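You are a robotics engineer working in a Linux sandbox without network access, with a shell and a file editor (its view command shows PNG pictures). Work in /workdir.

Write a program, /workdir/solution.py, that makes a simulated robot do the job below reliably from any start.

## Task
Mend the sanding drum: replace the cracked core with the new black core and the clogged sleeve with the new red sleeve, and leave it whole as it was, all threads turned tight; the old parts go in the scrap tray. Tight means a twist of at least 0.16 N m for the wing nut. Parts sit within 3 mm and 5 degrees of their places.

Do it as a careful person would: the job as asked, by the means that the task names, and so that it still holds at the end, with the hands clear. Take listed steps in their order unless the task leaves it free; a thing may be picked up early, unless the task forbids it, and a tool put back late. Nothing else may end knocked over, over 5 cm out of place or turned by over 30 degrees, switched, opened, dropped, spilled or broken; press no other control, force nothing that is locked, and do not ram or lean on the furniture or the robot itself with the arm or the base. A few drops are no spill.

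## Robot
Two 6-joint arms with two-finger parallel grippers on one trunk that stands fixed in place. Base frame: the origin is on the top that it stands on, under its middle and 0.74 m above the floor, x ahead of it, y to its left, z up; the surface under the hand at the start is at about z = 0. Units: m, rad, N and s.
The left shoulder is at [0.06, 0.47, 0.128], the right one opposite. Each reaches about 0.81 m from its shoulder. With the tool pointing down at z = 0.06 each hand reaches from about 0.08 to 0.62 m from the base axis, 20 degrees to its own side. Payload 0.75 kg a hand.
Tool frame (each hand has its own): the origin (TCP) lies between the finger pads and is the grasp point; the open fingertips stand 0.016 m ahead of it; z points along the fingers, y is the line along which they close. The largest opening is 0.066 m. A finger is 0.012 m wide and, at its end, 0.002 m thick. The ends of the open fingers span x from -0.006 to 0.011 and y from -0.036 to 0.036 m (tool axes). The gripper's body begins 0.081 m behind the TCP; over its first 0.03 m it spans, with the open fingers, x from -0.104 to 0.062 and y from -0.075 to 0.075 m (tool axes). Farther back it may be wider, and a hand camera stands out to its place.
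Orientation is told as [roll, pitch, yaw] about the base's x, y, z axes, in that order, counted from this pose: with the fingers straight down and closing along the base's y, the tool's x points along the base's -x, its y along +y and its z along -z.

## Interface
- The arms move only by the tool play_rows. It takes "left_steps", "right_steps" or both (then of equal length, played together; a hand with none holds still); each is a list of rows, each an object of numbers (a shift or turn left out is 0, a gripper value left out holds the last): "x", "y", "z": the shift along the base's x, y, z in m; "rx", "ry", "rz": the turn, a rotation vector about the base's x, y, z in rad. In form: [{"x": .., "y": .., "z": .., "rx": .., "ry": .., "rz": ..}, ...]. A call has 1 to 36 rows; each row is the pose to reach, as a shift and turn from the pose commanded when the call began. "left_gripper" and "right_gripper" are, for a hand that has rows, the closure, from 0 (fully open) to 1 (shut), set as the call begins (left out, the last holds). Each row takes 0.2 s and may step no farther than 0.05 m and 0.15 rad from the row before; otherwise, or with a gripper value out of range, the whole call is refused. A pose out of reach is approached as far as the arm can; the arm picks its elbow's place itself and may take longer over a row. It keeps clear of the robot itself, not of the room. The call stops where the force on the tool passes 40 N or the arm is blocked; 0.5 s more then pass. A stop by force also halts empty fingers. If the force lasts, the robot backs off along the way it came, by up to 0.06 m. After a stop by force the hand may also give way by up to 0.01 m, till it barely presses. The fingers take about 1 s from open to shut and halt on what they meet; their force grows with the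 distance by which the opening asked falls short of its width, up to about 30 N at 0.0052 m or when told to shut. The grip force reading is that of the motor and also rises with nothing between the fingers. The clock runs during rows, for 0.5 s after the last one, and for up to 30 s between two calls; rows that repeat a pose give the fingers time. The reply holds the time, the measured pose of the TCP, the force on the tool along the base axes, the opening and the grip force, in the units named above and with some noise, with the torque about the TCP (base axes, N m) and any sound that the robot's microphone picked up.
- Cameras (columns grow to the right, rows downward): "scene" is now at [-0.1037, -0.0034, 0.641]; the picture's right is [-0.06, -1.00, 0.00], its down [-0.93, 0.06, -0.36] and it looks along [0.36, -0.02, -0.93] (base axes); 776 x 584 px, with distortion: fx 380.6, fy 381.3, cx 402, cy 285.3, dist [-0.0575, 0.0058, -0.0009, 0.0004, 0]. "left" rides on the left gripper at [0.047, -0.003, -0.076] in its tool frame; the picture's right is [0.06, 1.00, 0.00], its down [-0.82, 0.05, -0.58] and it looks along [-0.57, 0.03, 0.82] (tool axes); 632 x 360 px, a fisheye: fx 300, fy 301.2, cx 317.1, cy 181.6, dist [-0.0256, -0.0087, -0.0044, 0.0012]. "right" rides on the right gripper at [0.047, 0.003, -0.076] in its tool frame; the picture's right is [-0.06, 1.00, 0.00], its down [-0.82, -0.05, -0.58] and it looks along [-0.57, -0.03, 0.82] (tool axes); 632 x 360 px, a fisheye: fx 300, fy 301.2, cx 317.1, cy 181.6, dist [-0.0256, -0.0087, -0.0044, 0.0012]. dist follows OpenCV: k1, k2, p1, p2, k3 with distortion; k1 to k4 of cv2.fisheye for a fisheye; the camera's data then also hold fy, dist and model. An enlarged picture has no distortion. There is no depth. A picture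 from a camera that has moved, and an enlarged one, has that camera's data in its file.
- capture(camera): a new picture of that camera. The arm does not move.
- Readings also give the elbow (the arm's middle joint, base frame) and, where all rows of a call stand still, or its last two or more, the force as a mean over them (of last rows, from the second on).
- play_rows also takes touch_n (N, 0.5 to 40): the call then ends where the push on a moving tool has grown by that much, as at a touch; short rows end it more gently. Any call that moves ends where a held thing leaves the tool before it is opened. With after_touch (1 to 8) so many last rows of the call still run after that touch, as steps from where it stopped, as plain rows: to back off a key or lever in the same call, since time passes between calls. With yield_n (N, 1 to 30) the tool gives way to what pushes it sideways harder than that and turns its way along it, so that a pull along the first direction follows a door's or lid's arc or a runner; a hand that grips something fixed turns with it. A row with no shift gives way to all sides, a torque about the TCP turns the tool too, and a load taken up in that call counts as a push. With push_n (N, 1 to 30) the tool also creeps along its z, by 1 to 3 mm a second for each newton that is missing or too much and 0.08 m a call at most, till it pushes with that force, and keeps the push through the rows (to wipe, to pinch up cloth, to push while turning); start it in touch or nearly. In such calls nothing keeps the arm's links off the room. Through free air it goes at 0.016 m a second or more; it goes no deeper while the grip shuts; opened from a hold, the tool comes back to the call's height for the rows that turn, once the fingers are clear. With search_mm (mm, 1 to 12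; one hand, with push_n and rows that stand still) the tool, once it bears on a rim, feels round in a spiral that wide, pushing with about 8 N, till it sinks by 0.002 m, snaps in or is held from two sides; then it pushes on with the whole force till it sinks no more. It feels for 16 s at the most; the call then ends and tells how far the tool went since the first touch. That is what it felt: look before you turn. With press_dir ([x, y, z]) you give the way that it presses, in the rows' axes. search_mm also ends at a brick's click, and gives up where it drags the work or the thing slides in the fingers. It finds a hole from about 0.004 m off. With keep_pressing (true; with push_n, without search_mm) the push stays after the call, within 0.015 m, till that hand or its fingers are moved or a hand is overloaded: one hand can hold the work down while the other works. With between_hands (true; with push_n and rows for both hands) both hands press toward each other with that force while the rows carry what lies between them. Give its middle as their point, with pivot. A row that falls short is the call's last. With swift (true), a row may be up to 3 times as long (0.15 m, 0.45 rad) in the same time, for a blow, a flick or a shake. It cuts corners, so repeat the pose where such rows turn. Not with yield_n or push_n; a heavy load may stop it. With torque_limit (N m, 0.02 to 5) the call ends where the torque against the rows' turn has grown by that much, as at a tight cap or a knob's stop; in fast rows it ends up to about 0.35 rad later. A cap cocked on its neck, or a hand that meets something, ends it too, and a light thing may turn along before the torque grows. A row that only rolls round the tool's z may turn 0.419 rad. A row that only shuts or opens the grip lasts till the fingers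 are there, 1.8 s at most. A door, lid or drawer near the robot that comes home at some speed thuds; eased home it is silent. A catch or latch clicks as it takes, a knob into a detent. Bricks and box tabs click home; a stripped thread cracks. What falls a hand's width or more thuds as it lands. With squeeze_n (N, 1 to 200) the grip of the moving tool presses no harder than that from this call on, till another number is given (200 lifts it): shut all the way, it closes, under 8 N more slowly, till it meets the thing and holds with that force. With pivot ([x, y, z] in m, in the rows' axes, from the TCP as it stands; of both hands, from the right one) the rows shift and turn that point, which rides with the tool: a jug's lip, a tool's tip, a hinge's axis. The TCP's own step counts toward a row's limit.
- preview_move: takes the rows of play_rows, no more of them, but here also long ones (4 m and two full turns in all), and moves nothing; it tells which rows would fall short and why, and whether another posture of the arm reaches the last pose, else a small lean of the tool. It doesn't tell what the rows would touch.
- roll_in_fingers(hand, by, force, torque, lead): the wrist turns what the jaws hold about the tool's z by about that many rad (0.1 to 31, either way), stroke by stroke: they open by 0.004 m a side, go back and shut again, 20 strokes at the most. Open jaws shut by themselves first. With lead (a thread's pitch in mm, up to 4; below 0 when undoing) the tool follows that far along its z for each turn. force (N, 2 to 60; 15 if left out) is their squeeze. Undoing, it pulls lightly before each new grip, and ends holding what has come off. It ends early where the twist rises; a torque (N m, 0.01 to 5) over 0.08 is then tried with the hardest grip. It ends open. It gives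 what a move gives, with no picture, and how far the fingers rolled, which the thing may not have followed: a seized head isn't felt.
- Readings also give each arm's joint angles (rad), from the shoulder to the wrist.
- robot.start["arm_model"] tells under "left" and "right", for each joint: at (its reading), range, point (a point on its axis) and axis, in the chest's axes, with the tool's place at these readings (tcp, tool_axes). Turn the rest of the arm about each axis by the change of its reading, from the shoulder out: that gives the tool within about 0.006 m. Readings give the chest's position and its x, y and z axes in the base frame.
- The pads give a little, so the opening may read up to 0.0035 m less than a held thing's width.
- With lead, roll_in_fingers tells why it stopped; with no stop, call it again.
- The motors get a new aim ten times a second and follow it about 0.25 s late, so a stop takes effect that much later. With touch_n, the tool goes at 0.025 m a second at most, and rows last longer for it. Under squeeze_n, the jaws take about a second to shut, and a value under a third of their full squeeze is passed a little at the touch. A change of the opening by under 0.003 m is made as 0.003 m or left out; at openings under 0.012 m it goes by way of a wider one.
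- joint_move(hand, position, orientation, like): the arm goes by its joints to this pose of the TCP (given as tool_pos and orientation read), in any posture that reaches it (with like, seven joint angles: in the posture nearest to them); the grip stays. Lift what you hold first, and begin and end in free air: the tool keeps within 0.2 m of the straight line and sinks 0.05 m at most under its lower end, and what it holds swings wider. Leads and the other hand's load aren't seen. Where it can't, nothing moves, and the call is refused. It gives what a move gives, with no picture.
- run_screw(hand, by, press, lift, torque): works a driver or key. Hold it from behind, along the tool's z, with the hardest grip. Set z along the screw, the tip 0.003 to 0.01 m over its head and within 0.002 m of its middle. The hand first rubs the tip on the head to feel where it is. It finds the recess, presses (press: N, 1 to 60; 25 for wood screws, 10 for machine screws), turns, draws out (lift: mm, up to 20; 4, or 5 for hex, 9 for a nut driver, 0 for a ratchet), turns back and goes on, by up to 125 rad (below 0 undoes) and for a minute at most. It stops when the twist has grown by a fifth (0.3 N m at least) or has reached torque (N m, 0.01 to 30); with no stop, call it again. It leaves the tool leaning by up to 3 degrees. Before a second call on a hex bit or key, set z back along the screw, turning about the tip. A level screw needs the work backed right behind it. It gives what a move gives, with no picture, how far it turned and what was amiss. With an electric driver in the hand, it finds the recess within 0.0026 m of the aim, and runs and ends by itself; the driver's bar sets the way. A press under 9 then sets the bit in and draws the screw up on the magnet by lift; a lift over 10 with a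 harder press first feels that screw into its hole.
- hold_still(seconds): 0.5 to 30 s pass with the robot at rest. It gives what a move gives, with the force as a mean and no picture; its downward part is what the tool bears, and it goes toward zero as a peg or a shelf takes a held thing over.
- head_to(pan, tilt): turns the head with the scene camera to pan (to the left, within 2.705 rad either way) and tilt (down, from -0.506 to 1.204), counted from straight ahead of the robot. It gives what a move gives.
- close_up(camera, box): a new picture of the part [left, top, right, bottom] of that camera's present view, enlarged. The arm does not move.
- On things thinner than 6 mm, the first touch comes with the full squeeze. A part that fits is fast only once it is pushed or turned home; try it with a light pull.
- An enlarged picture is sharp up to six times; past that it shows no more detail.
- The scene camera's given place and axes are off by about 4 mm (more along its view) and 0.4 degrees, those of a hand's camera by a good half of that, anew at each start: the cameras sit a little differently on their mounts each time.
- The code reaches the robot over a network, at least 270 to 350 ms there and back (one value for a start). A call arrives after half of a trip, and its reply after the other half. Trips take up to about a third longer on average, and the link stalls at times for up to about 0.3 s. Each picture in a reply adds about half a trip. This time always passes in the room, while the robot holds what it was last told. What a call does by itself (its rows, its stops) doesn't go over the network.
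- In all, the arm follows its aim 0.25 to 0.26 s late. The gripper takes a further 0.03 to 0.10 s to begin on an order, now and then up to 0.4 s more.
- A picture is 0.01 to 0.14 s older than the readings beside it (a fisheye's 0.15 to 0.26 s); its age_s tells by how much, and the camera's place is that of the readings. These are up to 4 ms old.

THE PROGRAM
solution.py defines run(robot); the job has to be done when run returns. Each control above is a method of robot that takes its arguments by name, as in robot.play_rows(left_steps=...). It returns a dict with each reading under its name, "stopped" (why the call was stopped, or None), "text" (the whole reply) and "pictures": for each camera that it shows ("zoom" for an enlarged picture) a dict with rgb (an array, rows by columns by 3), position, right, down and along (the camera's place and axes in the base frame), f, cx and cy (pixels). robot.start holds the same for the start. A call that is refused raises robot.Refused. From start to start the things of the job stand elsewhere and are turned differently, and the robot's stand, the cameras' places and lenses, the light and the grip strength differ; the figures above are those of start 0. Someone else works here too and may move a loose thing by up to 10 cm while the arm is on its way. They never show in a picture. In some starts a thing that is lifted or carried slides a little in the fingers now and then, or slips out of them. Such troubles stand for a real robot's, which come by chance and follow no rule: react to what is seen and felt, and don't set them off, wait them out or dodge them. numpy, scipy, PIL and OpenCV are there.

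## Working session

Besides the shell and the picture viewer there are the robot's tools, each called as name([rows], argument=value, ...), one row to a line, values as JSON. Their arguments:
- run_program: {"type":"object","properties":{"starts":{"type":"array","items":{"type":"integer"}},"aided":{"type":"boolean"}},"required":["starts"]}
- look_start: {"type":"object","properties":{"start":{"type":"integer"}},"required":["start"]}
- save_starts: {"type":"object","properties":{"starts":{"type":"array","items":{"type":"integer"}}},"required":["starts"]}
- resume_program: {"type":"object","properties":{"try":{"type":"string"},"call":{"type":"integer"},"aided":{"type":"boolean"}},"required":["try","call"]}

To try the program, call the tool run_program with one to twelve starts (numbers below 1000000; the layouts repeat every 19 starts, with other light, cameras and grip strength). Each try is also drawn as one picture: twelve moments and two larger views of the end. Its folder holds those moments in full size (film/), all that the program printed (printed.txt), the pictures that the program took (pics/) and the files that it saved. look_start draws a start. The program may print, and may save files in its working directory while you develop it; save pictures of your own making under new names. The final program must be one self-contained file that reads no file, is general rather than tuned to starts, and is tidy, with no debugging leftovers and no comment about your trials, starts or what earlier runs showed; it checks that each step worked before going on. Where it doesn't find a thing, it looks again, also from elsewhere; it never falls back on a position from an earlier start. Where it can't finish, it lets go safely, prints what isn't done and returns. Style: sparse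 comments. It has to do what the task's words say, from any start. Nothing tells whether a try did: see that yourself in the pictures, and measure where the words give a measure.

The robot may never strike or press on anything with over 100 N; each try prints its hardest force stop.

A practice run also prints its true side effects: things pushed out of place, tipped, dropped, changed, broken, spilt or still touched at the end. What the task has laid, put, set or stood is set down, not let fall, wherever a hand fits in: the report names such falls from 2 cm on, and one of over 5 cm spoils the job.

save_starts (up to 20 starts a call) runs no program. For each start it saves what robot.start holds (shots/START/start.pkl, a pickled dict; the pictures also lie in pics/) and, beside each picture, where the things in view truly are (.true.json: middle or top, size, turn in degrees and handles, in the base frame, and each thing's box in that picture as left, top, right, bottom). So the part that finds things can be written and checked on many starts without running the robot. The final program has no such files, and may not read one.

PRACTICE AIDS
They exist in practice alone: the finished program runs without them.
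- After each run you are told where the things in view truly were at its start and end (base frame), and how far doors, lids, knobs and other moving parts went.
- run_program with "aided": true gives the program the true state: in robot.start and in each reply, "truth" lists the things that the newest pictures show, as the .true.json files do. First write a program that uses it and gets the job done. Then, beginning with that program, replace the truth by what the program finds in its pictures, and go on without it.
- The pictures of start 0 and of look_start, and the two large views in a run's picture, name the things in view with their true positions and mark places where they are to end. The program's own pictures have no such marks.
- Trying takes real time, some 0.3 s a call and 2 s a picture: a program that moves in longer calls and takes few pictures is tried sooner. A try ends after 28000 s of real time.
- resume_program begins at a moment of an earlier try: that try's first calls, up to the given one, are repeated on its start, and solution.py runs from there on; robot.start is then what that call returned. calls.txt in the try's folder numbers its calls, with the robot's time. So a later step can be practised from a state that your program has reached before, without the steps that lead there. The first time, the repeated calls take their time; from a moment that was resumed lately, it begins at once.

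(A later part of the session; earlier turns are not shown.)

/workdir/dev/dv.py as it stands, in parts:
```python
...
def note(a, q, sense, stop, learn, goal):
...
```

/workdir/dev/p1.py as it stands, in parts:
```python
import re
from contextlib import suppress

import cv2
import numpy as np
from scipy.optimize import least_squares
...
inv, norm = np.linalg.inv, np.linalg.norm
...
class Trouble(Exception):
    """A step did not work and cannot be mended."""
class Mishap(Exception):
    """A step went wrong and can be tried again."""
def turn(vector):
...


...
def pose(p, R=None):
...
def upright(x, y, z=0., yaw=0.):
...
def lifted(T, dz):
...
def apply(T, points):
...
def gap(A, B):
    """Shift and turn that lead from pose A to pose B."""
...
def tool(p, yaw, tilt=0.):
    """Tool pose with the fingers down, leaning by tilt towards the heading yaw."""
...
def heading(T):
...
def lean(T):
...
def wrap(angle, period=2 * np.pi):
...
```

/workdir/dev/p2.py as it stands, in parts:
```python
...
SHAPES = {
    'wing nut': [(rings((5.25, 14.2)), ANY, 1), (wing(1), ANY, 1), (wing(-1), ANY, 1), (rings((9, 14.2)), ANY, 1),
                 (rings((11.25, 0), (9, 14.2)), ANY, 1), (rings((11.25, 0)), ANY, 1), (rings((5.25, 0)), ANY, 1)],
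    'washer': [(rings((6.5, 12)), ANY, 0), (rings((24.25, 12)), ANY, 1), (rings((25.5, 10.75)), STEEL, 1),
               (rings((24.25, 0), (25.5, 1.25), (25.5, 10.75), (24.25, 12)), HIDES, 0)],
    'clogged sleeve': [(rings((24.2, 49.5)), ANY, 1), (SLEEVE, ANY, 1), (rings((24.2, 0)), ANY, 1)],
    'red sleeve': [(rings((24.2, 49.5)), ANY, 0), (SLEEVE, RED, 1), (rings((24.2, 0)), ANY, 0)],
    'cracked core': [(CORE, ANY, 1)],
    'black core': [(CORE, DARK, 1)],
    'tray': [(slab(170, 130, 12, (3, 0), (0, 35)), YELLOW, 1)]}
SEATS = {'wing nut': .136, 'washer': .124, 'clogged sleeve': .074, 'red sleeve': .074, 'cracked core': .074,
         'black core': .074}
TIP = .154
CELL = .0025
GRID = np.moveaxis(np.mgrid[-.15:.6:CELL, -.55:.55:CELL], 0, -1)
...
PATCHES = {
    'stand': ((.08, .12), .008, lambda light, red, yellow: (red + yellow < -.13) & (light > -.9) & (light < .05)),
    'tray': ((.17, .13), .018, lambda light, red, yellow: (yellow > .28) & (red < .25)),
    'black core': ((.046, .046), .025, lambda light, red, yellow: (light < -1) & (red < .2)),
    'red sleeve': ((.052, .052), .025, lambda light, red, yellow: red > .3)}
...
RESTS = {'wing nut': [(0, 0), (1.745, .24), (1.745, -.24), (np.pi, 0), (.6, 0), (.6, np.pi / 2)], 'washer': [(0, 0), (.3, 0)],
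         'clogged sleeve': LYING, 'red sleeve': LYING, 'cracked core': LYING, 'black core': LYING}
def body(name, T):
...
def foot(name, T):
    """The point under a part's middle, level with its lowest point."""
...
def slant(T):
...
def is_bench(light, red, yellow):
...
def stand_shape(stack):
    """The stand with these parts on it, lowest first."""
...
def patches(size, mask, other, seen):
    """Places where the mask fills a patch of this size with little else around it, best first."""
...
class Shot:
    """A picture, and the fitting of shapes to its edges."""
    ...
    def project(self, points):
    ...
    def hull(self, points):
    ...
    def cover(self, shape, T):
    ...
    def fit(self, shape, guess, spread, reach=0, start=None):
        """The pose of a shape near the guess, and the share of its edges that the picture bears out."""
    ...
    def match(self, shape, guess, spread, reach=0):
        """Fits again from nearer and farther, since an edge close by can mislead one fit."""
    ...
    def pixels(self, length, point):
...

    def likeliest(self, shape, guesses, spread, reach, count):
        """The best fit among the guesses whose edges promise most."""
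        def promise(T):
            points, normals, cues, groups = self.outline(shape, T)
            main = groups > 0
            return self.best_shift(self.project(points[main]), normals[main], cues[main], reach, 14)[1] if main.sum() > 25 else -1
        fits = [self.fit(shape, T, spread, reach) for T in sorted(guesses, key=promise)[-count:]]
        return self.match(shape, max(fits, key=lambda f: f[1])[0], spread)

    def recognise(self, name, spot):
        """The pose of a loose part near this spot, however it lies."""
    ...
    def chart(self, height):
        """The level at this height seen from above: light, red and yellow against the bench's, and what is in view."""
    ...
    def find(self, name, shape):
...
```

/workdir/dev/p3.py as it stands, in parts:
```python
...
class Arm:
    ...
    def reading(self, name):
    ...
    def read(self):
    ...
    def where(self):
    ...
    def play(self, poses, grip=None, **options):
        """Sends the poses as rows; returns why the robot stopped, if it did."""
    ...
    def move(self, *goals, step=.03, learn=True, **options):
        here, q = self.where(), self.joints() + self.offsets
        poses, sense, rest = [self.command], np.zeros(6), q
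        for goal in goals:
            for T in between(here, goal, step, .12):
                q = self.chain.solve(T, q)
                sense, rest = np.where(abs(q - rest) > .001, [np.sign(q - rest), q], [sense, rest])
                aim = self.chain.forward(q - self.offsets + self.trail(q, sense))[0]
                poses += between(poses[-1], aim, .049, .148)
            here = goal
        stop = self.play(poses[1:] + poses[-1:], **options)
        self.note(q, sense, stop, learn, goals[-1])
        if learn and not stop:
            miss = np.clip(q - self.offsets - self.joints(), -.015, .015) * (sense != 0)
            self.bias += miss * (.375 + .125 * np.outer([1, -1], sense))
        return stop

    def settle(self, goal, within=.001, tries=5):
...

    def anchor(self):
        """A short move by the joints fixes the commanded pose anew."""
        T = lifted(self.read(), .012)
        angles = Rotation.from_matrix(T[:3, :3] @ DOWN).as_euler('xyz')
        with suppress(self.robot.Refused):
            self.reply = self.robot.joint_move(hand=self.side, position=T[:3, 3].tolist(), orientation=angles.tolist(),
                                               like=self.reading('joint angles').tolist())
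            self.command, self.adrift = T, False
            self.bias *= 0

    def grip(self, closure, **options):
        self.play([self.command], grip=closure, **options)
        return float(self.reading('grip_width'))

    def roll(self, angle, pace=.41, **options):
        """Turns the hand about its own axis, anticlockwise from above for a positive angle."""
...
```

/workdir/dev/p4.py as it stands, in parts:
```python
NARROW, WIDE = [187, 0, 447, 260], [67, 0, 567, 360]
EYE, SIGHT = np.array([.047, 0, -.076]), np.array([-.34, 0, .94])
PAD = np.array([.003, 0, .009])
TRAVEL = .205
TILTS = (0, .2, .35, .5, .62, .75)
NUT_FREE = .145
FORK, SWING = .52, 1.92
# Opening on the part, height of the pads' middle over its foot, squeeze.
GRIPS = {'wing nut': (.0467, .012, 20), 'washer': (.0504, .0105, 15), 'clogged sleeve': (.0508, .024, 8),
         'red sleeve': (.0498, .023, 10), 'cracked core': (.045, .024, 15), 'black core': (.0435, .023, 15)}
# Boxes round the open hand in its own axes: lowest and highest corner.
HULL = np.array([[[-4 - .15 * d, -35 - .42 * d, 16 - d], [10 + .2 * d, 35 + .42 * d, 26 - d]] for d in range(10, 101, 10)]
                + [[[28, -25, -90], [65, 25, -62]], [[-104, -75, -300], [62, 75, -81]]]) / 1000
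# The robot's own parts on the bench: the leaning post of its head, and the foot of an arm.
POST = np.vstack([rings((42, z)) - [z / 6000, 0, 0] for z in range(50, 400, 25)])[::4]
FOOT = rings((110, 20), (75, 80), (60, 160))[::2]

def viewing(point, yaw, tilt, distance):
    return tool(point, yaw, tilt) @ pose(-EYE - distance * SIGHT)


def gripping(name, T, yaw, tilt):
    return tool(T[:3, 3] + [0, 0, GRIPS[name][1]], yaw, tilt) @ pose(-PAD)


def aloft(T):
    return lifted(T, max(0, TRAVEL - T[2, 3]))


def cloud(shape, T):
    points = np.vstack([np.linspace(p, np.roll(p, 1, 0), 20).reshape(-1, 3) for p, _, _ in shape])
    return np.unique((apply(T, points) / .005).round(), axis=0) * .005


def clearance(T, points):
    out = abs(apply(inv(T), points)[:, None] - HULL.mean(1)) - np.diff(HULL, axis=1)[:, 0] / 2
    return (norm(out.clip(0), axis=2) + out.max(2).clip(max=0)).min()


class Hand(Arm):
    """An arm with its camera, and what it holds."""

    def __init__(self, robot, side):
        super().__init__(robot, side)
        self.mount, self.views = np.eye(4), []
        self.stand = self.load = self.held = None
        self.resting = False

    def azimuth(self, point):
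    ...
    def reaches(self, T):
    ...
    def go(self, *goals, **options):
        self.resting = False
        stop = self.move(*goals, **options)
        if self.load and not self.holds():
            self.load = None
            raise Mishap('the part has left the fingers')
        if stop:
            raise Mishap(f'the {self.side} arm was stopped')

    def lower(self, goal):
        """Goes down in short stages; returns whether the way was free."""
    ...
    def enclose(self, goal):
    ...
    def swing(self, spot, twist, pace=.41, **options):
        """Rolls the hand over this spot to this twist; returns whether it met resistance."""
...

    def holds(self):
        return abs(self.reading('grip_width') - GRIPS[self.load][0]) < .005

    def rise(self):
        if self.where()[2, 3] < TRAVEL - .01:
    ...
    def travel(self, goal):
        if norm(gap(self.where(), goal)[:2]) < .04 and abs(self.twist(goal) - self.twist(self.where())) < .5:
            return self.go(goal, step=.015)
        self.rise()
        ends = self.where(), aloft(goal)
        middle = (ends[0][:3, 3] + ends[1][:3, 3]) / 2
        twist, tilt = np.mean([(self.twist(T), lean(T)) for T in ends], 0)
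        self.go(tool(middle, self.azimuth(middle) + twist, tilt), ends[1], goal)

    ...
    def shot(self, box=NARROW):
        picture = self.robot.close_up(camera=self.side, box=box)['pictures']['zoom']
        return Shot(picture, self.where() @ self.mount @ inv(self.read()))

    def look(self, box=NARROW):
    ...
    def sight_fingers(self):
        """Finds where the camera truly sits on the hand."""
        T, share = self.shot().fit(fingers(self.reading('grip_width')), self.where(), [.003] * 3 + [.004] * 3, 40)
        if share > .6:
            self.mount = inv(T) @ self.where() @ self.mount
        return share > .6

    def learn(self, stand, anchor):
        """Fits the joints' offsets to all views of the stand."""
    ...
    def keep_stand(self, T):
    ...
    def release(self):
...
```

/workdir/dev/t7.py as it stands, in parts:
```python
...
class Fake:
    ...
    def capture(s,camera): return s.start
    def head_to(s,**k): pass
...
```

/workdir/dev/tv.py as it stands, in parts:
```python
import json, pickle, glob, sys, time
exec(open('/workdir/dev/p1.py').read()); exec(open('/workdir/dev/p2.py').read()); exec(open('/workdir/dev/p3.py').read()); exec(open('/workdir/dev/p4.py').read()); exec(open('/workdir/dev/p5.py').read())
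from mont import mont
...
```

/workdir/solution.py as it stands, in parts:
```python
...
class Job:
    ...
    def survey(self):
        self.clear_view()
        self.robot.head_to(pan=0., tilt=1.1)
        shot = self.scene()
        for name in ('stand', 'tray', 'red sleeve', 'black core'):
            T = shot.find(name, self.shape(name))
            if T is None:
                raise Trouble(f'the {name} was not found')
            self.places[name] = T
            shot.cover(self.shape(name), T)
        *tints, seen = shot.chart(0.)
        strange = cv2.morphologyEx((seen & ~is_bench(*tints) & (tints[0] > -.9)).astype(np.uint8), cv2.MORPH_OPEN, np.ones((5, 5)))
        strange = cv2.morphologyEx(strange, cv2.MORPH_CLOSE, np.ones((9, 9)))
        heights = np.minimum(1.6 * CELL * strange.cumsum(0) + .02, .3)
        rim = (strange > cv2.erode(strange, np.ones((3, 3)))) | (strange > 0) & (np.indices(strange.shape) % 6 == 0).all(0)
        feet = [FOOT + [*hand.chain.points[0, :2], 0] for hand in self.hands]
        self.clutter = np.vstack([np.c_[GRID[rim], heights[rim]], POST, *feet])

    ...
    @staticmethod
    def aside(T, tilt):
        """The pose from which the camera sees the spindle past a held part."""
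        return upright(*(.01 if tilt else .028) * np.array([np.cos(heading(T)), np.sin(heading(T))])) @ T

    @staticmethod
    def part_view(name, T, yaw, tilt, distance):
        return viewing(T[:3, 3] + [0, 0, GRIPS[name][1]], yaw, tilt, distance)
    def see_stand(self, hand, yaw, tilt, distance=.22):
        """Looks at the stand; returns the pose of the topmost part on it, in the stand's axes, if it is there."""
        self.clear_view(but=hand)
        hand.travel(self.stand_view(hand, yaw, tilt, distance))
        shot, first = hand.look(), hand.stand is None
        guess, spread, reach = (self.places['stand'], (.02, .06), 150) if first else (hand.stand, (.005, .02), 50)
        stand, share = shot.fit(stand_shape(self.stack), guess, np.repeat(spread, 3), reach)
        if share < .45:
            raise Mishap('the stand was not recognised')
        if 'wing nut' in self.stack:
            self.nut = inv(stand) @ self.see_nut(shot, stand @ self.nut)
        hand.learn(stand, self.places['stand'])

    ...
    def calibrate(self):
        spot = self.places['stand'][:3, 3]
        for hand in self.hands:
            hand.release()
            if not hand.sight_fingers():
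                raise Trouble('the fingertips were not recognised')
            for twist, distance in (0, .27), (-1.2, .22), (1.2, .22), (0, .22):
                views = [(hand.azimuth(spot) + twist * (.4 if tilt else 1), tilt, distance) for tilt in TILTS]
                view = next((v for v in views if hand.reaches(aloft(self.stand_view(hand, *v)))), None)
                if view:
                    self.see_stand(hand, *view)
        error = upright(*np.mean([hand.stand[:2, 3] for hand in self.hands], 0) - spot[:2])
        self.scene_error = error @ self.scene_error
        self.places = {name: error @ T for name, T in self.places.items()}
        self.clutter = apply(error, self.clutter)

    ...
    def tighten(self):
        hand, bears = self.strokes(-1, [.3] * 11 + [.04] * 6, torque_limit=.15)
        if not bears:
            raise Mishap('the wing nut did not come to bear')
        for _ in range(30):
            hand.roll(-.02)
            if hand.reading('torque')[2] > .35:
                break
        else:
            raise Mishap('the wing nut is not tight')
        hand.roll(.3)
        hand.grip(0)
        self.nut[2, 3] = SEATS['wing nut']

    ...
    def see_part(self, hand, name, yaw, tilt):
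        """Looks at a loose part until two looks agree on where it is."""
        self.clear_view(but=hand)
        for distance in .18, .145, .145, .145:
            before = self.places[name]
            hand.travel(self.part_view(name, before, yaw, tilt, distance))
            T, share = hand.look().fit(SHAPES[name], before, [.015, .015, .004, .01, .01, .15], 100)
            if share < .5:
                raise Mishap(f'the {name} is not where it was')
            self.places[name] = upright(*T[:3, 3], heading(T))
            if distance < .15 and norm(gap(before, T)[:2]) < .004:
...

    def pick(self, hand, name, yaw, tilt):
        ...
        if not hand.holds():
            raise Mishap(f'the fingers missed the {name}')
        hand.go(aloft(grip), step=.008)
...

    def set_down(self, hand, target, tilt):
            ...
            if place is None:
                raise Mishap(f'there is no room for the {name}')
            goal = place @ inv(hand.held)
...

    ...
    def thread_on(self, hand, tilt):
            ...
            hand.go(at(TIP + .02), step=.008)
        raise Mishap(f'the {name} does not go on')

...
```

```bash
cd /workdir/dev; python3 - <<'EOF'
s=open('p3.py').read()
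s=s.replace("        self.note(q, sense, stop, learn, goals[-1])\n","")
s=s.replace('''    def anchor(self):''','''    def keep_at(self, point):
        miss = point - self.where()[:3, 3]
        if norm(miss) > .002:
            self.play([pose(.8 * miss.clip(-.006, .006)) @ self.command])

    def anchor(self):''')
open('p3.py','w').write(s)

s=open('p4.py').read()
a=s.index('NARROW, WIDE'); b=s.index('# Boxes round')
s=s[:a]+'''
NARROW, WIDE = [187, 0, 447, 260], [67, 0, 567, 360]
EYE, SIGHT = np.array([.047, 0, -.076]), np.array([-.34, 0, .94])
PAD, FINGERTIP = np.array([.003, 0, .009]), np.array([.003, 0, .0168])
TRAVEL = .205
TILTS = (0, .2, .35, .5, .62, .75, -.2, -.35, -.5, -.62)
NUT_FREE, PITCH = .145, .0015
FORK, SWING = .52, 1.92
# Opening on the part, height of the grip over its foot, reach of the fingertips past that, squeeze.
GRIPS = {'wing nut': (.0467, .0185, .0143, 20), 'washer': (.0504, .006, .0033, 15),
         'clogged sleeve': (.0508, .024, .008, 8), 'red sleeve': (.0498, .023, .008, 10),
         'cracked core': (.045, .024, .008, 15), 'black core': (.0435, .023, .008, 15)}
'''+s[b:]
s=s.replace('''# The robot's own parts''','''HEELS = np.array([[.065, 0, -.062], [-.104, 0, -.081]])
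# The robot's own parts''')
a=s.index('def viewing'); b=s.index('def aloft')
s=s[:a]+'''def viewing(point, yaw, tilt, distance):
    return tool(point, yaw, tilt) @ pose(-EYE - distance * SIGHT)


def backed(grip, distance):
    """The pose from which the camera sees what this grip is to take."""
    return grip @ pose(PAD - EYE - distance * SIGHT)


def gripping(name, T, yaw, tilt):
    _, height, depth, _ = GRIPS[name]
    point = apply(T, [0, 0, height])
    room = (point[2] - foot(name, T)[2] - .005 * abs(np.sin(tilt))) / np.cos(tilt)
    return tool(point, yaw, tilt) @ pose([0, 0, min(depth, room)] - FINGERTIP)


def putting(name, held, spot, yaw, tilt):
    T = tool([0, 0, 0], yaw, tilt)
    return pose(spot - foot(name, T @ held)) @ T


def tidied(name, T):
    """The same pose of a part, level if it nearly is, and with a round part's y axis level."""
    if slant(T) < .1:
        return upright(*T[:3, 3], heading(T))
    if name == 'wing nut':
        return T
    return upright(*T[:3, 3], np.arctan2(T[1, 2], T[0, 2])) @ pose([0, 0, 0], turn([0, slant(T), 0]))


'''+s[b:]
s=s.replace('''    return (norm(out.clip(0), axis=2) + out.max(2).clip(max=0)).min()''','''    return min((norm(out.clip(0), axis=2) + out.max(2).clip(max=0)).min(), apply(T, HEELS)[:, 2].min() - .003)''')
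s=s.replace('''        self.stand = self.load = self.held = None
''','''        self.stand = self.load = self.held = self.span = None
''')
s=s.replace('''        if self.load and not self.holds():
            self.load = None
            raise Mishap('the part has left the fingers')''','''        if self.load and abs(self.reading('grip_width') - self.span) > .005:
            name, self.load = self.load, None
            raise Mishap(f'the {name} has left the fingers')''')
s=s.replace('''    def holds(self):
        return abs(self.reading('grip_width') - GRIPS[self.load][0]) < .005

''','')
s=s.replace('''        if norm(gap(self.where(), goal)[:2]) < .04 and abs(self.twist(goal) - self.twist(self.where())) < .5:''','''        way = gap(self.where(), goal)
        if norm(way[:2]) < .04 and norm(way[3:]) < .5 and abs(self.twist(goal) - self.twist(self.where())) < .5:''')
s=s.replace('''        T, share = self.shot().fit(''','''        T, share = self.shot().match(''')
open('p4.py','w').write(s)
EOF
cat > p5.py <<'EOF'

class Bench:
    """What is where, and how the hands can get at it."""

    def __init__(self, hands):
        self.hands = hands
        self.stack = ['cracked core', 'clogged sleeve', 'washer', 'wing nut']
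        self.nut = upright(0, 0, SEATS['wing nut'])
        self.places = {}
        self.clutter = np.zeros((0, 3))

    def shape(self, name):
        return stand_shape(self.stack) if name == 'stand' else SHAPES[name]

    def seated(self, name):
        return self.nut if name == 'wing nut' else pose([0, 0, SEATS[name]])

    def over(self, name, spot, margin=0.):
        size = np.array(PATCHES[name][0])
        return (abs(apply(inv(self.places[name]), spot)[:2]) < size / 2 - margin).all()

    def grounded(self, name, T, shot):
        """The pose moved along the line of sight on to whatever lies under it."""
        spot, ray = foot(name, T), T[:3, 3] - shot.T[:3, 3]
        floor = .008 if self.over('stand', spot, .006) else .004 if self.over('tray', spot) else 0
        return tidied(name, pose(ray * (floor - spot[2]) / ray[2]) @ T)

    def move_tray(self, T):
        before = self.places.get('tray', T)
        after = upright(*T[:2, 3], 0, heading(before) + wrap(heading(T) - heading(before), np.pi))
        for name, place in self.places.items():
            if name in GRIPS and self.over('tray', foot(name, place)):
                self.places[name] = after @ inv(before) @ place
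        self.places['tray'] = after

    def cover_tall(self, shot, name, spot):
        """Masks the tall things that stand between the camera and this spot."""
        eye = shot.T[:3, 3]
        for other, T in self.places.items():
            pieces = [apply(T, piece[0]) for piece in self.shape(other) if other != name]
            shot.covers += [shot.hull(p) for p in pieces if p[:, 2].max() > .04 and norm(p.mean(0) - eye) < norm(spot - eye)]

    def note_clutter(self, shot):
        tints, seen = shot.chart(0.)
        strange = (seen & ~is_bench(*tints) & (tints[0] > -.9)).astype(np.uint8)
        strange = cv2.morphologyEx(strange, cv2.MORPH_OPEN, np.ones((5, 5)))
        strange = cv2.morphologyEx(strange, cv2.MORPH_CLOSE, np.ones((9, 9)))
        heights = np.minimum(1.6 * CELL * strange.cumsum(0) + .02, .3)
        rim = (strange > cv2.erode(strange, np.ones((3, 3)))) | (strange > 0) & (np.indices(strange.shape) % 6 == 0).all(0)
        feet = [FOOT + [*hand.chain.points[0, :2], 0] for hand in self.hands]
        self.clutter = np.vstack([np.c_[GRID[rim], heights[rim]], POST, *feet])

    def obstacles(self, near, *skip):
        points = np.vstack([self.clutter] + [cloud(self.shape(n), T) for n, T in self.places.items() if n not in skip])
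        return np.vstack([points[norm(points[:, :2] - near[:2], axis=1) < .35], [0, 0, -1]])

    def nearest_first(self, spot):
        return sorted(self.hands, key=lambda hand: norm(spot - hand.chain.points[0]))

    def best_yaw(self, hand, spot, tilt, poses, skip, yaws):
        """The roomiest heading in which the hand reaches all poses."""
        azimuth, points = hand.azimuth(spot), self.obstacles(spot, *skip)
        twists = np.arange(-2.25, 2.3, .25) if yaws is None else wrap(np.array(yaws) - azimuth)
        options = []
        for twist in twists[abs(twists) < 2.75]:
            room = min(clearance(T, points) for T in poses(azimuth + twist))
            if room > .003:
                options.append(((.002 + .01 * abs(tilt)) * abs(twist) - min(room, .02), azimuth + twist))
        return next((yaw for _, yaw in sorted(options) if all(map(hand.reaches, poses(yaw)))), None)

    def stand_view(self, hand, yaw, tilt, distance=.22):
        stand = self.places['stand'] if hand.stand is None else hand.stand
        return viewing(stand[:3, 3] + [0, 0, .07], yaw, tilt, distance)

    def yaw_at_stand(self, hand, name, tilt, mounting, yaws=None):
        def poses(yaw):
            grip = gripping(name, lifted(self.places['stand'], SEATS[name]), yaw, tilt)
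            return [grip, aside(aloft(grip), tilt) if mounting else aloft(grip), self.stand_view(hand, yaw, tilt)]
        return self.best_yaw(hand, self.places['stand'][:3, 3], tilt, poses, ['stand', name], yaws)

    def yaw_on_bench(self, hand, name, tilt, grip, yaws=None):
        def poses(yaw):
            T = grip(yaw, tilt)
            return [T, aloft(T), backed(T, .18)]
        return self.best_yaw(hand, grip(0, 0)[:3, 3], tilt, poses, [name], yaws)

    def parking_spots(self, hand, name, lying):
        stand = self.places['stand'][:3, 3]
        home = self.places['tray'][:3, 3] if name in SCRAP else stand
        spots = np.dstack([GRID, 0 * GRID[..., 0]])[::8, ::8].reshape(-1, 3)
        spots = spots[(norm(spots - stand, axis=1) < .28) & (spots[:, 0] > .08)]
        room = cKDTree(self.obstacles(stand, name)[:, :2]).query(spots[:, :2])[0]
        merit = np.minimum(room, .12 if lying else .085) - .1 * norm(spots - stand, axis=1)
        for user in {hand, self.nearest_first(home)[0]}:
            merit -= .4 * norm((spots - user.chain.points[0])[:, :2], axis=1).clip(.45)
        return [spots[i] for i in np.argsort(-merit) if room[i] > .045 and not self.over('tray', spots[i])][:16]

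    def tray_spots(self, hand, name):
        spots = apply(self.places['tray'], [[x, y, .004] for x in (-.036, .036) for y in (0, -.02, .02)])
        order = np.tile([0, 1, 1], 2) - norm(spots - hand.chain.points[0], axis=1)
        others = [foot(n, T) for n, T in self.places.items() if n in GRIPS and n != name]
        return [spot for spot in spots[np.argsort(order)] if all(norm(spot - p) > .06 for p in others)]

    def plan_drop(self, hand, name, held, target, tilt):
        """The spot and the heading for putting a held part down, if this hand can."""
        if target == 'stand':
            yaw = self.yaw_at_stand(hand, name, tilt, True)
            return None if yaw is None else (self.places['stand'][:3, 3], yaw)
        lying = slant(tool([0, 0, 0], 0, tilt) @ held) > .8
        for spot in self.tray_spots(hand, name) if target == 'tray' else self.parking_spots(hand, name, lying):
            sideways = hand.azimuth(spot) + np.array([-2, -1.6, -1.2, 1.2, 1.6, 2]) if lying and target == 'bench' else None
            yaw = self.yaw_on_bench(hand, name, tilt, partial(putting, name, held, spot), sideways)
            if yaw is not None:
                return spot, yaw
        return None

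    @staticmethod
    def ways(name, T, target):
        """Headings and tilts for taking a part and for putting it down, those that stand it up first."""
        both = [heading(T), heading(T) + np.pi]
        if slant(T) < .1:
            return [(both if name == 'wing nut' else None, tilt, tilt) for tilt in TILTS]
        options = []
        for yaw, tilt in product(both, TILTS if target != 'stand' else ()):
            tip = np.arctan2(T[:2, 2] @ [np.cos(yaw), np.sin(yaw)], T[2, 2])
            for rest in (0, np.sign(tip) * RESTS[name][1][0], tip) if target == 'bench' else (tip,):
                end = np.clip(tilt + tip - rest, -.75, .88)
                miss = abs(tilt + tip - rest - end)
                if miss < .42:
                    options.append((abs(rest) + miss + .2 * abs(tilt) + .1 * abs(end), [yaw], tilt, end))
        return [option[1:] for option in sorted(options)]

    def plan(self, name, target):
        """Hand, heading and tilt for taking a part, and the tilt for putting it down."""
        T = self.places['stand'] @ self.seated(name) if name in self.stack else self.places[name]
        for (yaws, tilt, end), hand in product(self.ways(name, T, target), self.nearest_first(T[:3, 3])):
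            yaw = (self.yaw_at_stand(hand, name, tilt, False, yaws) if name in self.stack
                   else self.yaw_on_bench(hand, name, tilt, partial(gripping, name, T), yaws))
            if yaw is not None and self.plan_drop(hand, name, inv(gripping(name, T, yaw, tilt)) @ T, target, end):
                return hand, yaw, tilt, end
        return None


class Job(Bench):
    def __init__(self, robot):
        super().__init__([Hand(robot, 'left'), Hand(robot, 'right')])
        self.robot = robot
        self.scene_error = np.eye(4)
        self.first_sight = None

    def scene(self, box=None):
        if box is None:
            return Shot(self.robot.capture(camera='scene')['pictures']['scene'], self.scene_error)
        return Shot(self.robot.close_up(camera='scene', box=box)['pictures']['zoom'], self.scene_error)

    def clear_view(self, but=None):
        for hand in self.hands:
            if hand is not but:
                hand.rest()

    def overviews(self, near):
        """Wide pictures of the bench from the head and then from the hands, each with its box and its camera."""
        self.clear_view()
        for pan, tilt in (0., 1.1), (.6 if near[1] > 0 else -.6, 1.2):
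            self.robot.head_to(pan=pan, tilt=tilt)
            shot = self.scene()
            yield shot, [0, 0, *shot.image.shape[1::-1]], self.scene
        middle = self.places.get('stand', pose([.2, 0, 0]))[:3, 3]
        for spot in middle + LOOKOUTS:
            hand = self.nearest_first(spot)[0]
            views = [viewing(spot, hand.azimuth(spot), tilt, .33) for tilt in (0, .35, .62)]
            view = next((T for T in views if hand.reaches(T) and clearance(T, self.obstacles(spot)) > .02), None)
            if view is not None:
                self.clear_view(but=hand)
                hand.travel(view)
                yield hand.look(WIDE), WIDE, hand.look

    def survey(self):
        for shot, _, _ in self.overviews(np.zeros(3)):
            if self.first_sight is None:
                self.first_sight, first = shot.chart(.012)[0], shot
            for name in [name for name in PATCHES if name not in self.places]:
                T = shot.find(name, self.shape(name))
                if T is not None:
                    self.places[name] = T
                    shot.cover(self.shape(name), T)
                    first.cover(self.shape(name), T)
            self.note_clutter(first)
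            if len(self.places) == len(PATCHES):
                return
        raise Trouble('not found: ' + ', '.join(name for name in PATCHES if name not in self.places))

    def find_tray(self):
        for shot, _, _ in self.overviews(self.places['tray'][:3, 3]):
            T = shot.find('tray', SHAPES['tray'])
            if T is not None:
                return self.move_tray(T)
        raise Trouble('the tray was not found')

    def search(self, name):
        """Finds a part that has gone astray, on the spindle or on the bench."""
        near = min(self.hands, key=lambda hand: hand.resting).where()[:3, 3]
        if norm((near - self.places['stand'][:3, 3])[:2]) < .08 and self.on_spindle(name):
            return
        for shot, box, camera in self.overviews(near):
            self.cover_tall(shot, name, np.array([0, 0, -1]))
            tints, seen = shot.chart(.012)
            mask = PATCHES[name][2](*tints) if name in PATCHES else ~is_bench(*tints) & (norm(tints - self.first_sight, axis=0) > .2)
            for other in set(self.places) & set(GRIPS):
                seen &= norm(GRID - foot(other, self.places[other])[:2], axis=2) > .03
            for spot in sorted((T[:3, 3] for T in patches((.04, .04), mask, mask, seen)), key=lambda p: norm(p - near)):
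                close = camera(shot.box_round(spot, box))
                self.cover_tall(close, name, spot)
                T, share = close.recognise(name, spot)
                if share > .72:
                    self.places[name] = self.grounded(name, T, close)
                    return
        raise Trouble(f'the {name} was not found')

    def see_stand(self, hand, yaw, tilt, distance=.22, doubtful=None):
        """Looks at the stand to correct the hand, and to tell whether a doubtful part is on it."""
        self.clear_view(but=hand)
        hand.travel(self.stand_view(hand, yaw, tilt, distance))
        shot, first = hand.look(), hand.stand is None
        guess, spread, reach = (self.places['stand'], (.02, .06), 150) if first else (hand.stand, (.005, .02), 50)
        stack = [name for name in self.stack if name != doubtful]
        stand, share = shot.fit(stand_shape(stack), guess, np.repeat(spread, 3), reach)
        if doubtful:
            T, other = shot.fit(stand_shape(stack + [doubtful]), guess, np.repeat(spread, 3), reach)
            if doubtful == 'wing nut' or other > np.clip(share + .08, .66, .85):
                stack, stand, share = stack + [doubtful], T, other
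        if share < .45:
            raise Mishap('the stand was not recognised')
        if 'wing nut' in stack:
            guesses = [stand @ upright(0, 0, z, a) for z in (SEATS['wing nut'], NUT_FREE) for a in np.arange(0, np.pi, .13)]
            nut, share = shot.likeliest(SHAPES['wing nut'], guesses, [.0005, .0005, .003, .01, .01, .1], 0, 4)
            if share > .55:
                self.nut = upright(0, 0, (inv(stand) @ nut)[2, 3], heading(nut) - heading(stand))
            elif doubtful:
                stack.pop()
            else:
                raise Mishap('the wing nut was not recognised')
        self.stack = stack
        hand.learn(stand, self.places['stand'])

    def overhead(self):
        """The hand, heading and tilt for working straight over the spindle."""
        spot = self.places['stand'][:3, 3]
        for tilt, hand in product((0, .1, .2), self.nearest_first(spot)):
            if hand.reaches(tool(spot + [0, 0, TRAVEL], hand.azimuth(spot), tilt)):
                return hand, hand.azimuth(spot), tilt
        raise Trouble('the spindle is out of reach')

    def on_spindle(self, name):
        self.see_stand(*self.overhead(), doubtful=name)
        return name in self.stack

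    def calibrate(self):
        spot = self.places['stand'][:3, 3]
        for hand in self.hands:
            if not hand.sight_fingers():
                self.clear_view(but=hand)
                hand.travel(tool([.25, .6 * hand.chain.points[0, 1], .3], 0))
                if not hand.sight_fingers():
                    raise Mishap('the fingertips were not recognised')
            for twist, distance in (0, .27), (-1.2, .22), (1.2, .22), (0, .22):
                views = [(hand.azimuth(spot) + twist * (.4 if tilt else 1), tilt, distance) for tilt in TILTS]
                view = next((v for v in views if hand.reaches(aloft(self.stand_view(hand, *v)))), None)
                if view:
                    with suppress(Mishap):
                        self.see_stand(hand, *view)
            if len(hand.views) < 2:
                raise Mishap('the stand was not recognised')
        error = upright(*np.mean([hand.stand[:2, 3] for hand in self.hands], 0) - spot[:2])
        self.scene_error = error @ self.scene_error
        self.places = {name: error @ T for name, T in self.places.items()}
        self.clutter = apply(error, self.clutter)

    def half_turns_up(self):
        return 2 * (self.nut[2, 3] - SEATS['wing nut']) / PITCH

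    def strokes(self, sense, paces, **options):
        """Pushes the wings round by half turns, the fingers between them; returns whether they resisted."""
        hand, azimuth, tilt = self.overhead()
        twist = wrap(heading(hand.stand @ self.nut) + np.pi / 2 - azimuth + sense * .35, np.pi) - sense * .35
        goal = tool(hand.stand[:3, 3] + [0, 0, .151], azimuth, tilt) @ upright(0, 0, -PAD[2], -twist)
        hand.enclose(goal)
        for i, pace in enumerate(paces):
            if i:
                hand.swing(goal[:3, 3], -sense * SWING, grip=0)
                hand.keep_at(goal[:3, 3])
            if hand.swing(goal[:3, 3], sense * SWING, pace, grip=FORK, **options):
                return True
        return False

    def loosen(self):
        hand = self.overhead()[0]
        for _ in range(4):
            if not self.on_spindle('wing nut') or self.nut[2, 3] > NUT_FREE - .002:
                return
            self.strokes(1, [.41] * int(16 - self.half_turns_up()))
            hand.grip(0)
            hand.rise()
        raise Trouble('the wing nut does not come loose')

    def tighten(self):
        hand = self.overhead()[0]
        if not self.on_spindle('wing nut'):
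            self.attempt(self.carry, 'wing nut', 'stand')
            raise Mishap('the wing nut had come off')
        quick = int(np.clip(self.half_turns_up() - 2, 0, 11))
        if not self.strokes(-1, [.3] * quick + [.04] * 7, torque_limit=.15):
            raise Mishap('the wing nut did not come to bear')
        for _ in range(30):
            hand.roll(-.02)
            if hand.reading('torque')[2] > .35:
                break
        else:
            raise Mishap('the wing nut is not tight')
        hand.roll(.3)
        hand.grip(0)
        hand.rise()
        if not self.on_spindle('wing nut') or self.half_turns_up() > 3:
            raise Mishap('the wing nut is not down')

    def see_part(self, hand, name, view):
        """Looks at a loose part; returns how far it is from where it was taken to be."""
        self.clear_view(but=hand)
        hand.travel(view)
        before, shot = self.places.pop(name), hand.look()
        self.cover_tall(shot, name, foot(name, before))
        tip = .01 if slant(before) < .1 else .08
        T, share = shot.match(SHAPES[name], before, [.015, .015, .002, tip, tip, .15], 100)
        if share < .72:
            other, better = shot.recognise(name, foot(name, before))
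            if better > max(share + .1, .72):
                T, share = self.grounded(name, other, shot), better
        if share < .55:
            raise Mishap(f'the {name} is not where it was')
        self.places[name] = tidied(name, T)
        return cKDTree(body(name, before)).query(body(name, T))[0].max()

    def aim(self, hand, name, yaw, tilt):
        """Looks at a part until it is sure where it is; returns its pose and the grip for it."""
        def grip(T):
            keyed = name == 'wing nut' or slant(T) > .1
            return gripping(name, T, yaw + keyed * wrap(heading(T) - yaw, np.pi), tilt)

        if name in self.stack:
            self.see_stand(hand, yaw, tilt)
            return hand.stand @ self.seated(name), grip(hand.stand @ self.seated(name))
        for distance in .18, .145, .145, .145:
            change = self.see_part(hand, name, backed(grip(self.places[name]), distance))
            if change > .015:
                break
            if distance < .15 and change < .004:
                return self.places[name], grip(self.places[name])
        raise Mishap(f'the {name} has moved')

    def pick(self, hand, name, yaw, tilt):
        T, grip = self.aim(hand, name, yaw, tilt)
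        hand.enclose(grip)
        self.stack = [other for other in self.stack if other != name]
        self.places.pop(name, None)
        width, _, _, squeeze = GRIPS[name]
        hand.span = hand.grip(1, squeeze_n=squeeze)
        if abs(hand.span - width) > (.004 if slant(T) < .1 else .03):
            raise Mishap(f'the fingers missed the {name}')
        hand.load, hand.held = name, inv(hand.where()) @ (upright(*T[:3, 3], heading(grip)) if slant(T) < .1 else T)
        hand.go(aloft(grip), step=.008)

    @staticmethod
    def see_held(hand, shot):
        """Finds how the part now sits in the fingers; returns whether it was recognised."""
        squash = [1.025, .97, 1] if hand.load == 'black core' else 1
        shape = [(points * squash, *rest) for points, *rest in SHAPES[hand.load]]
        T, share = shot.match(shape, hand.where() @ hand.held, [.004, .002, .006, .01, .15, .05], shot.pixels(.009, hand.where()[:3, 3]))
        if share > .55:
            hand.held = inv(hand.where()) @ T
        shot.cover(shape, hand.where() @ hand.held)
        return share > .55

    def tray_in_place(self, shot):
        before = self.places['tray']
        T, share = shot.fit(SHAPES['tray'], before, [.015, .015, .002, .005, .005, .1], 60)
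        if share < .4:
            self.find_tray()
        else:
            self.move_tray(T)
        return share >= .4 and norm(gap(before, T)[:2]) < .006

    def set_down(self, hand, target, tilt):
        name = hand.load
        for _ in range(5):
            drop = self.plan_drop(hand, name, hand.held, target, tilt)
            if drop is None:
                break
            spot, yaw = drop
            self.clear_view(but=hand)
            hand.travel(lifted(putting(name, hand.held, spot, yaw, tilt), .06))
            shot, tray = hand.look(WIDE), self.places['tray']
            self.see_held(hand, shot)
            if target == 'tray' and not self.tray_in_place(shot):
                continue
            goal = putting(name, hand.held, spot + gap(tray, self.places['tray'])[:3], yaw, tilt)
            hand.go(lifted(goal, .05))
            hand.lower(lifted(goal, -.002))
            if gap(goal, hand.where())[2] < .012:
                T = goal @ hand.held
                self.places[name] = upright(*foot(name, T), heading(T)) if slant(T) < .5 else tidied(name, T)
                hand.release()
                hand.go(lifted(goal, .05), step=.008)
                hand.grip(0)
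                self.see_part(hand, name, backed(goal, .18))
                return
            self.clutter = np.vstack([self.clutter, foot(name, hand.where() @ hand.held)])
            hand.rise()
        raise Mishap(f'there is no room for the {name}')

    def thread_on(self, hand, tilt):
        name = hand.load
        yaw = self.yaw_at_stand(hand, name, tilt, True)
        if yaw is None:
            raise Mishap('the way to the spindle is not free')
        entry = SEATS['washer'] if name == 'red sleeve' else TIP
        seat = NUT_FREE if name == 'wing nut' else SEATS[name]

        def at(height):
            return upright(*hand.stand[:2, 3], hand.stand[2, 3] + height, yaw) @ inv(hand.held)

        def height():
            return (hand.where() @ hand.held)[2, 3] - hand.stand[2, 3]

        for _ in range(3):
            hand.travel(aside(at(TIP + .02), tilt))
            shot = hand.look()
            if not self.see_held(hand, shot):
                raise Mishap(f'the {name} has shifted in the fingers')
            stand, share = shot.fit(stand_shape(self.stack), hand.stand, np.repeat([.002, .003], 3))
            if share > .45:
                hand.keep_stand(stand)
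            hand.go(at(TIP + .014), at(entry + .014), step=.008)
            hand.settle(at(entry + .006), .0007)
            hand.go(at(max(entry - .011, seat - .004)), step=.003, learn=False)
            if height() < entry - .005:
                hand.lower(at(seat - .004))
                if height() < seat + .004:
                    hand.release()
                    hand.rise()
                    return self.see_stand(hand, yaw, tilt, doubtful=name)
            hand.go(at(TIP + .02), step=.008)
        raise Mishap(f'the {name} does not go on')

    def transfer(self, name, target):
        """Takes a part there in one go, if a hand can."""
        plan = self.plan(name, target)
        if plan:
            hand, yaw, tilt, end = plan
            self.pick(hand, name, yaw, tilt)
            if target == 'stand':
                self.thread_on(hand, end)
            else:
                self.set_down(hand, target, end)
        return bool(plan)

    def carry(self, name, target):
        if name not in self.stack and name not in self.places:
            self.search(name)
        if target == 'bench' and name in self.places:
            return
        for _ in range(5):
            if self.transfer(name, target):
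                break
            if not self.transfer(name, 'bench'):
                raise Trouble(f'no hand can get at the {name}')
        arrived = name in self.stack if target == 'stand' else name in self.places
        if not arrived or target == 'tray' and not self.over('tray', foot(name, self.places[name]), .015):
            raise Mishap(f'the {name} is not in its place')

    def free_hands(self):
        for hand in self.hands:
            if hand.load:
                hand.rise()
                self.set_down(hand, 'bench', lean(hand.where()))
            elif hand.reading('grip_width') < .06:
                hand.release()
            hand.rise()

    def attempt(self, step, *details):
        for _ in range(8):
            try:
                self.free_hands()
                return step(*details)
            except (Mishap, self.robot.Refused) as mishap:
                print(f'Trying again: {mishap}.')
        raise Trouble('it failed again and again')

    def steps(self):
        moves = [(f'take off the {name}', self.carry, name, 'bench') for name in ('wing nut', 'washer')]
        moves += [(f'scrap the {name}', self.carry, name, 'tray') for name in SCRAP]
        moves += [(f'put on the {name}', self.carry, name, 'stand') for name in ('black core', 'red sleeve', 'washer', 'wing nut')]
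        return [('find the things', self.survey), ('measure the stand', self.calibrate), ('undo the wing nut', self.loosen),
                *moves, ('tighten the wing nut', self.tighten), ('clear the hands', self.clear_view)]

    def withdraw(self):
        for step in self.free_hands, self.free_hands, self.clear_view:
            with suppress(Mishap, Trouble, self.robot.Refused):
                step()

EOF
cat > p6.py <<'EOF'

def run(robot):
    job = Job(robot)
    steps = job.steps()
    for i, (_, *step) in enumerate(steps):
        try:
            job.attempt(*step)
        except Trouble as trouble:
            job.withdraw()
            print(f'Stopped, as {trouble}. Not done: ' + '; '.join(title for title, *_ in steps[i:]) + '.')
            return
    print('The sanding drum is mended.')
EOF
python3 - <<'EOF'
s=open('/workdir/dev/p1.py').read()
s=s.replace("from contextlib import suppress\n","from contextlib import suppress\nfrom functools import partial\nfrom itertools import product\n")
open('/workdir/dev/p1.py','w').write(s)
s=open('/workdir/dev/p4.py').read()
s=s.replace('''def cloud(''','''def aside(T, tilt):
    """The pose from which the camera sees the spindle past a held part."""
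    return upright(*(.01 if tilt > 0 else .028) * np.array([np.cos(heading(T)), np.sin(heading(T))])) @ T


def cloud(''')
s=s.replace('''NUT_FREE, PITCH''','''LOOKOUTS = np.array([[.09, 0, 0], [.03, .14, 0], [.03, -.14, 0], [-.1, .1, 0], [-.1, -.1, 0], [.1, .3, 0], [.1, -.3, 0]])
SCRAP = 'clogged sleeve', 'cracked core'
NUT_FREE, PITCH''')
open('/workdir/dev/p4.py','w').write(s)
s=open('/workdir/dev/p2.py').read()
s=s.replace('''    def likeliest(''','''    def box_round(self, spot, box):
        """The part of the box that this picture was taken of which shows the spot and its surroundings."""
        low, high = np.reshape(box, (2, 2))
        scale = (high - low) / self.image.shape[1::-1]
        half = np.clip(self.pixels(.08, spot) * scale.mean(), 45, 130)
        middle = np.clip(low + self.project(spot + [0, 0, .012]) * scale, low + half, high - half)
        return [int(v) for v in (*(middle - half), *(middle + half))]

    def likeliest(''')
open('/workdir/dev/p2.py','w').write(s)
EOF
```

```text
(no output)
```

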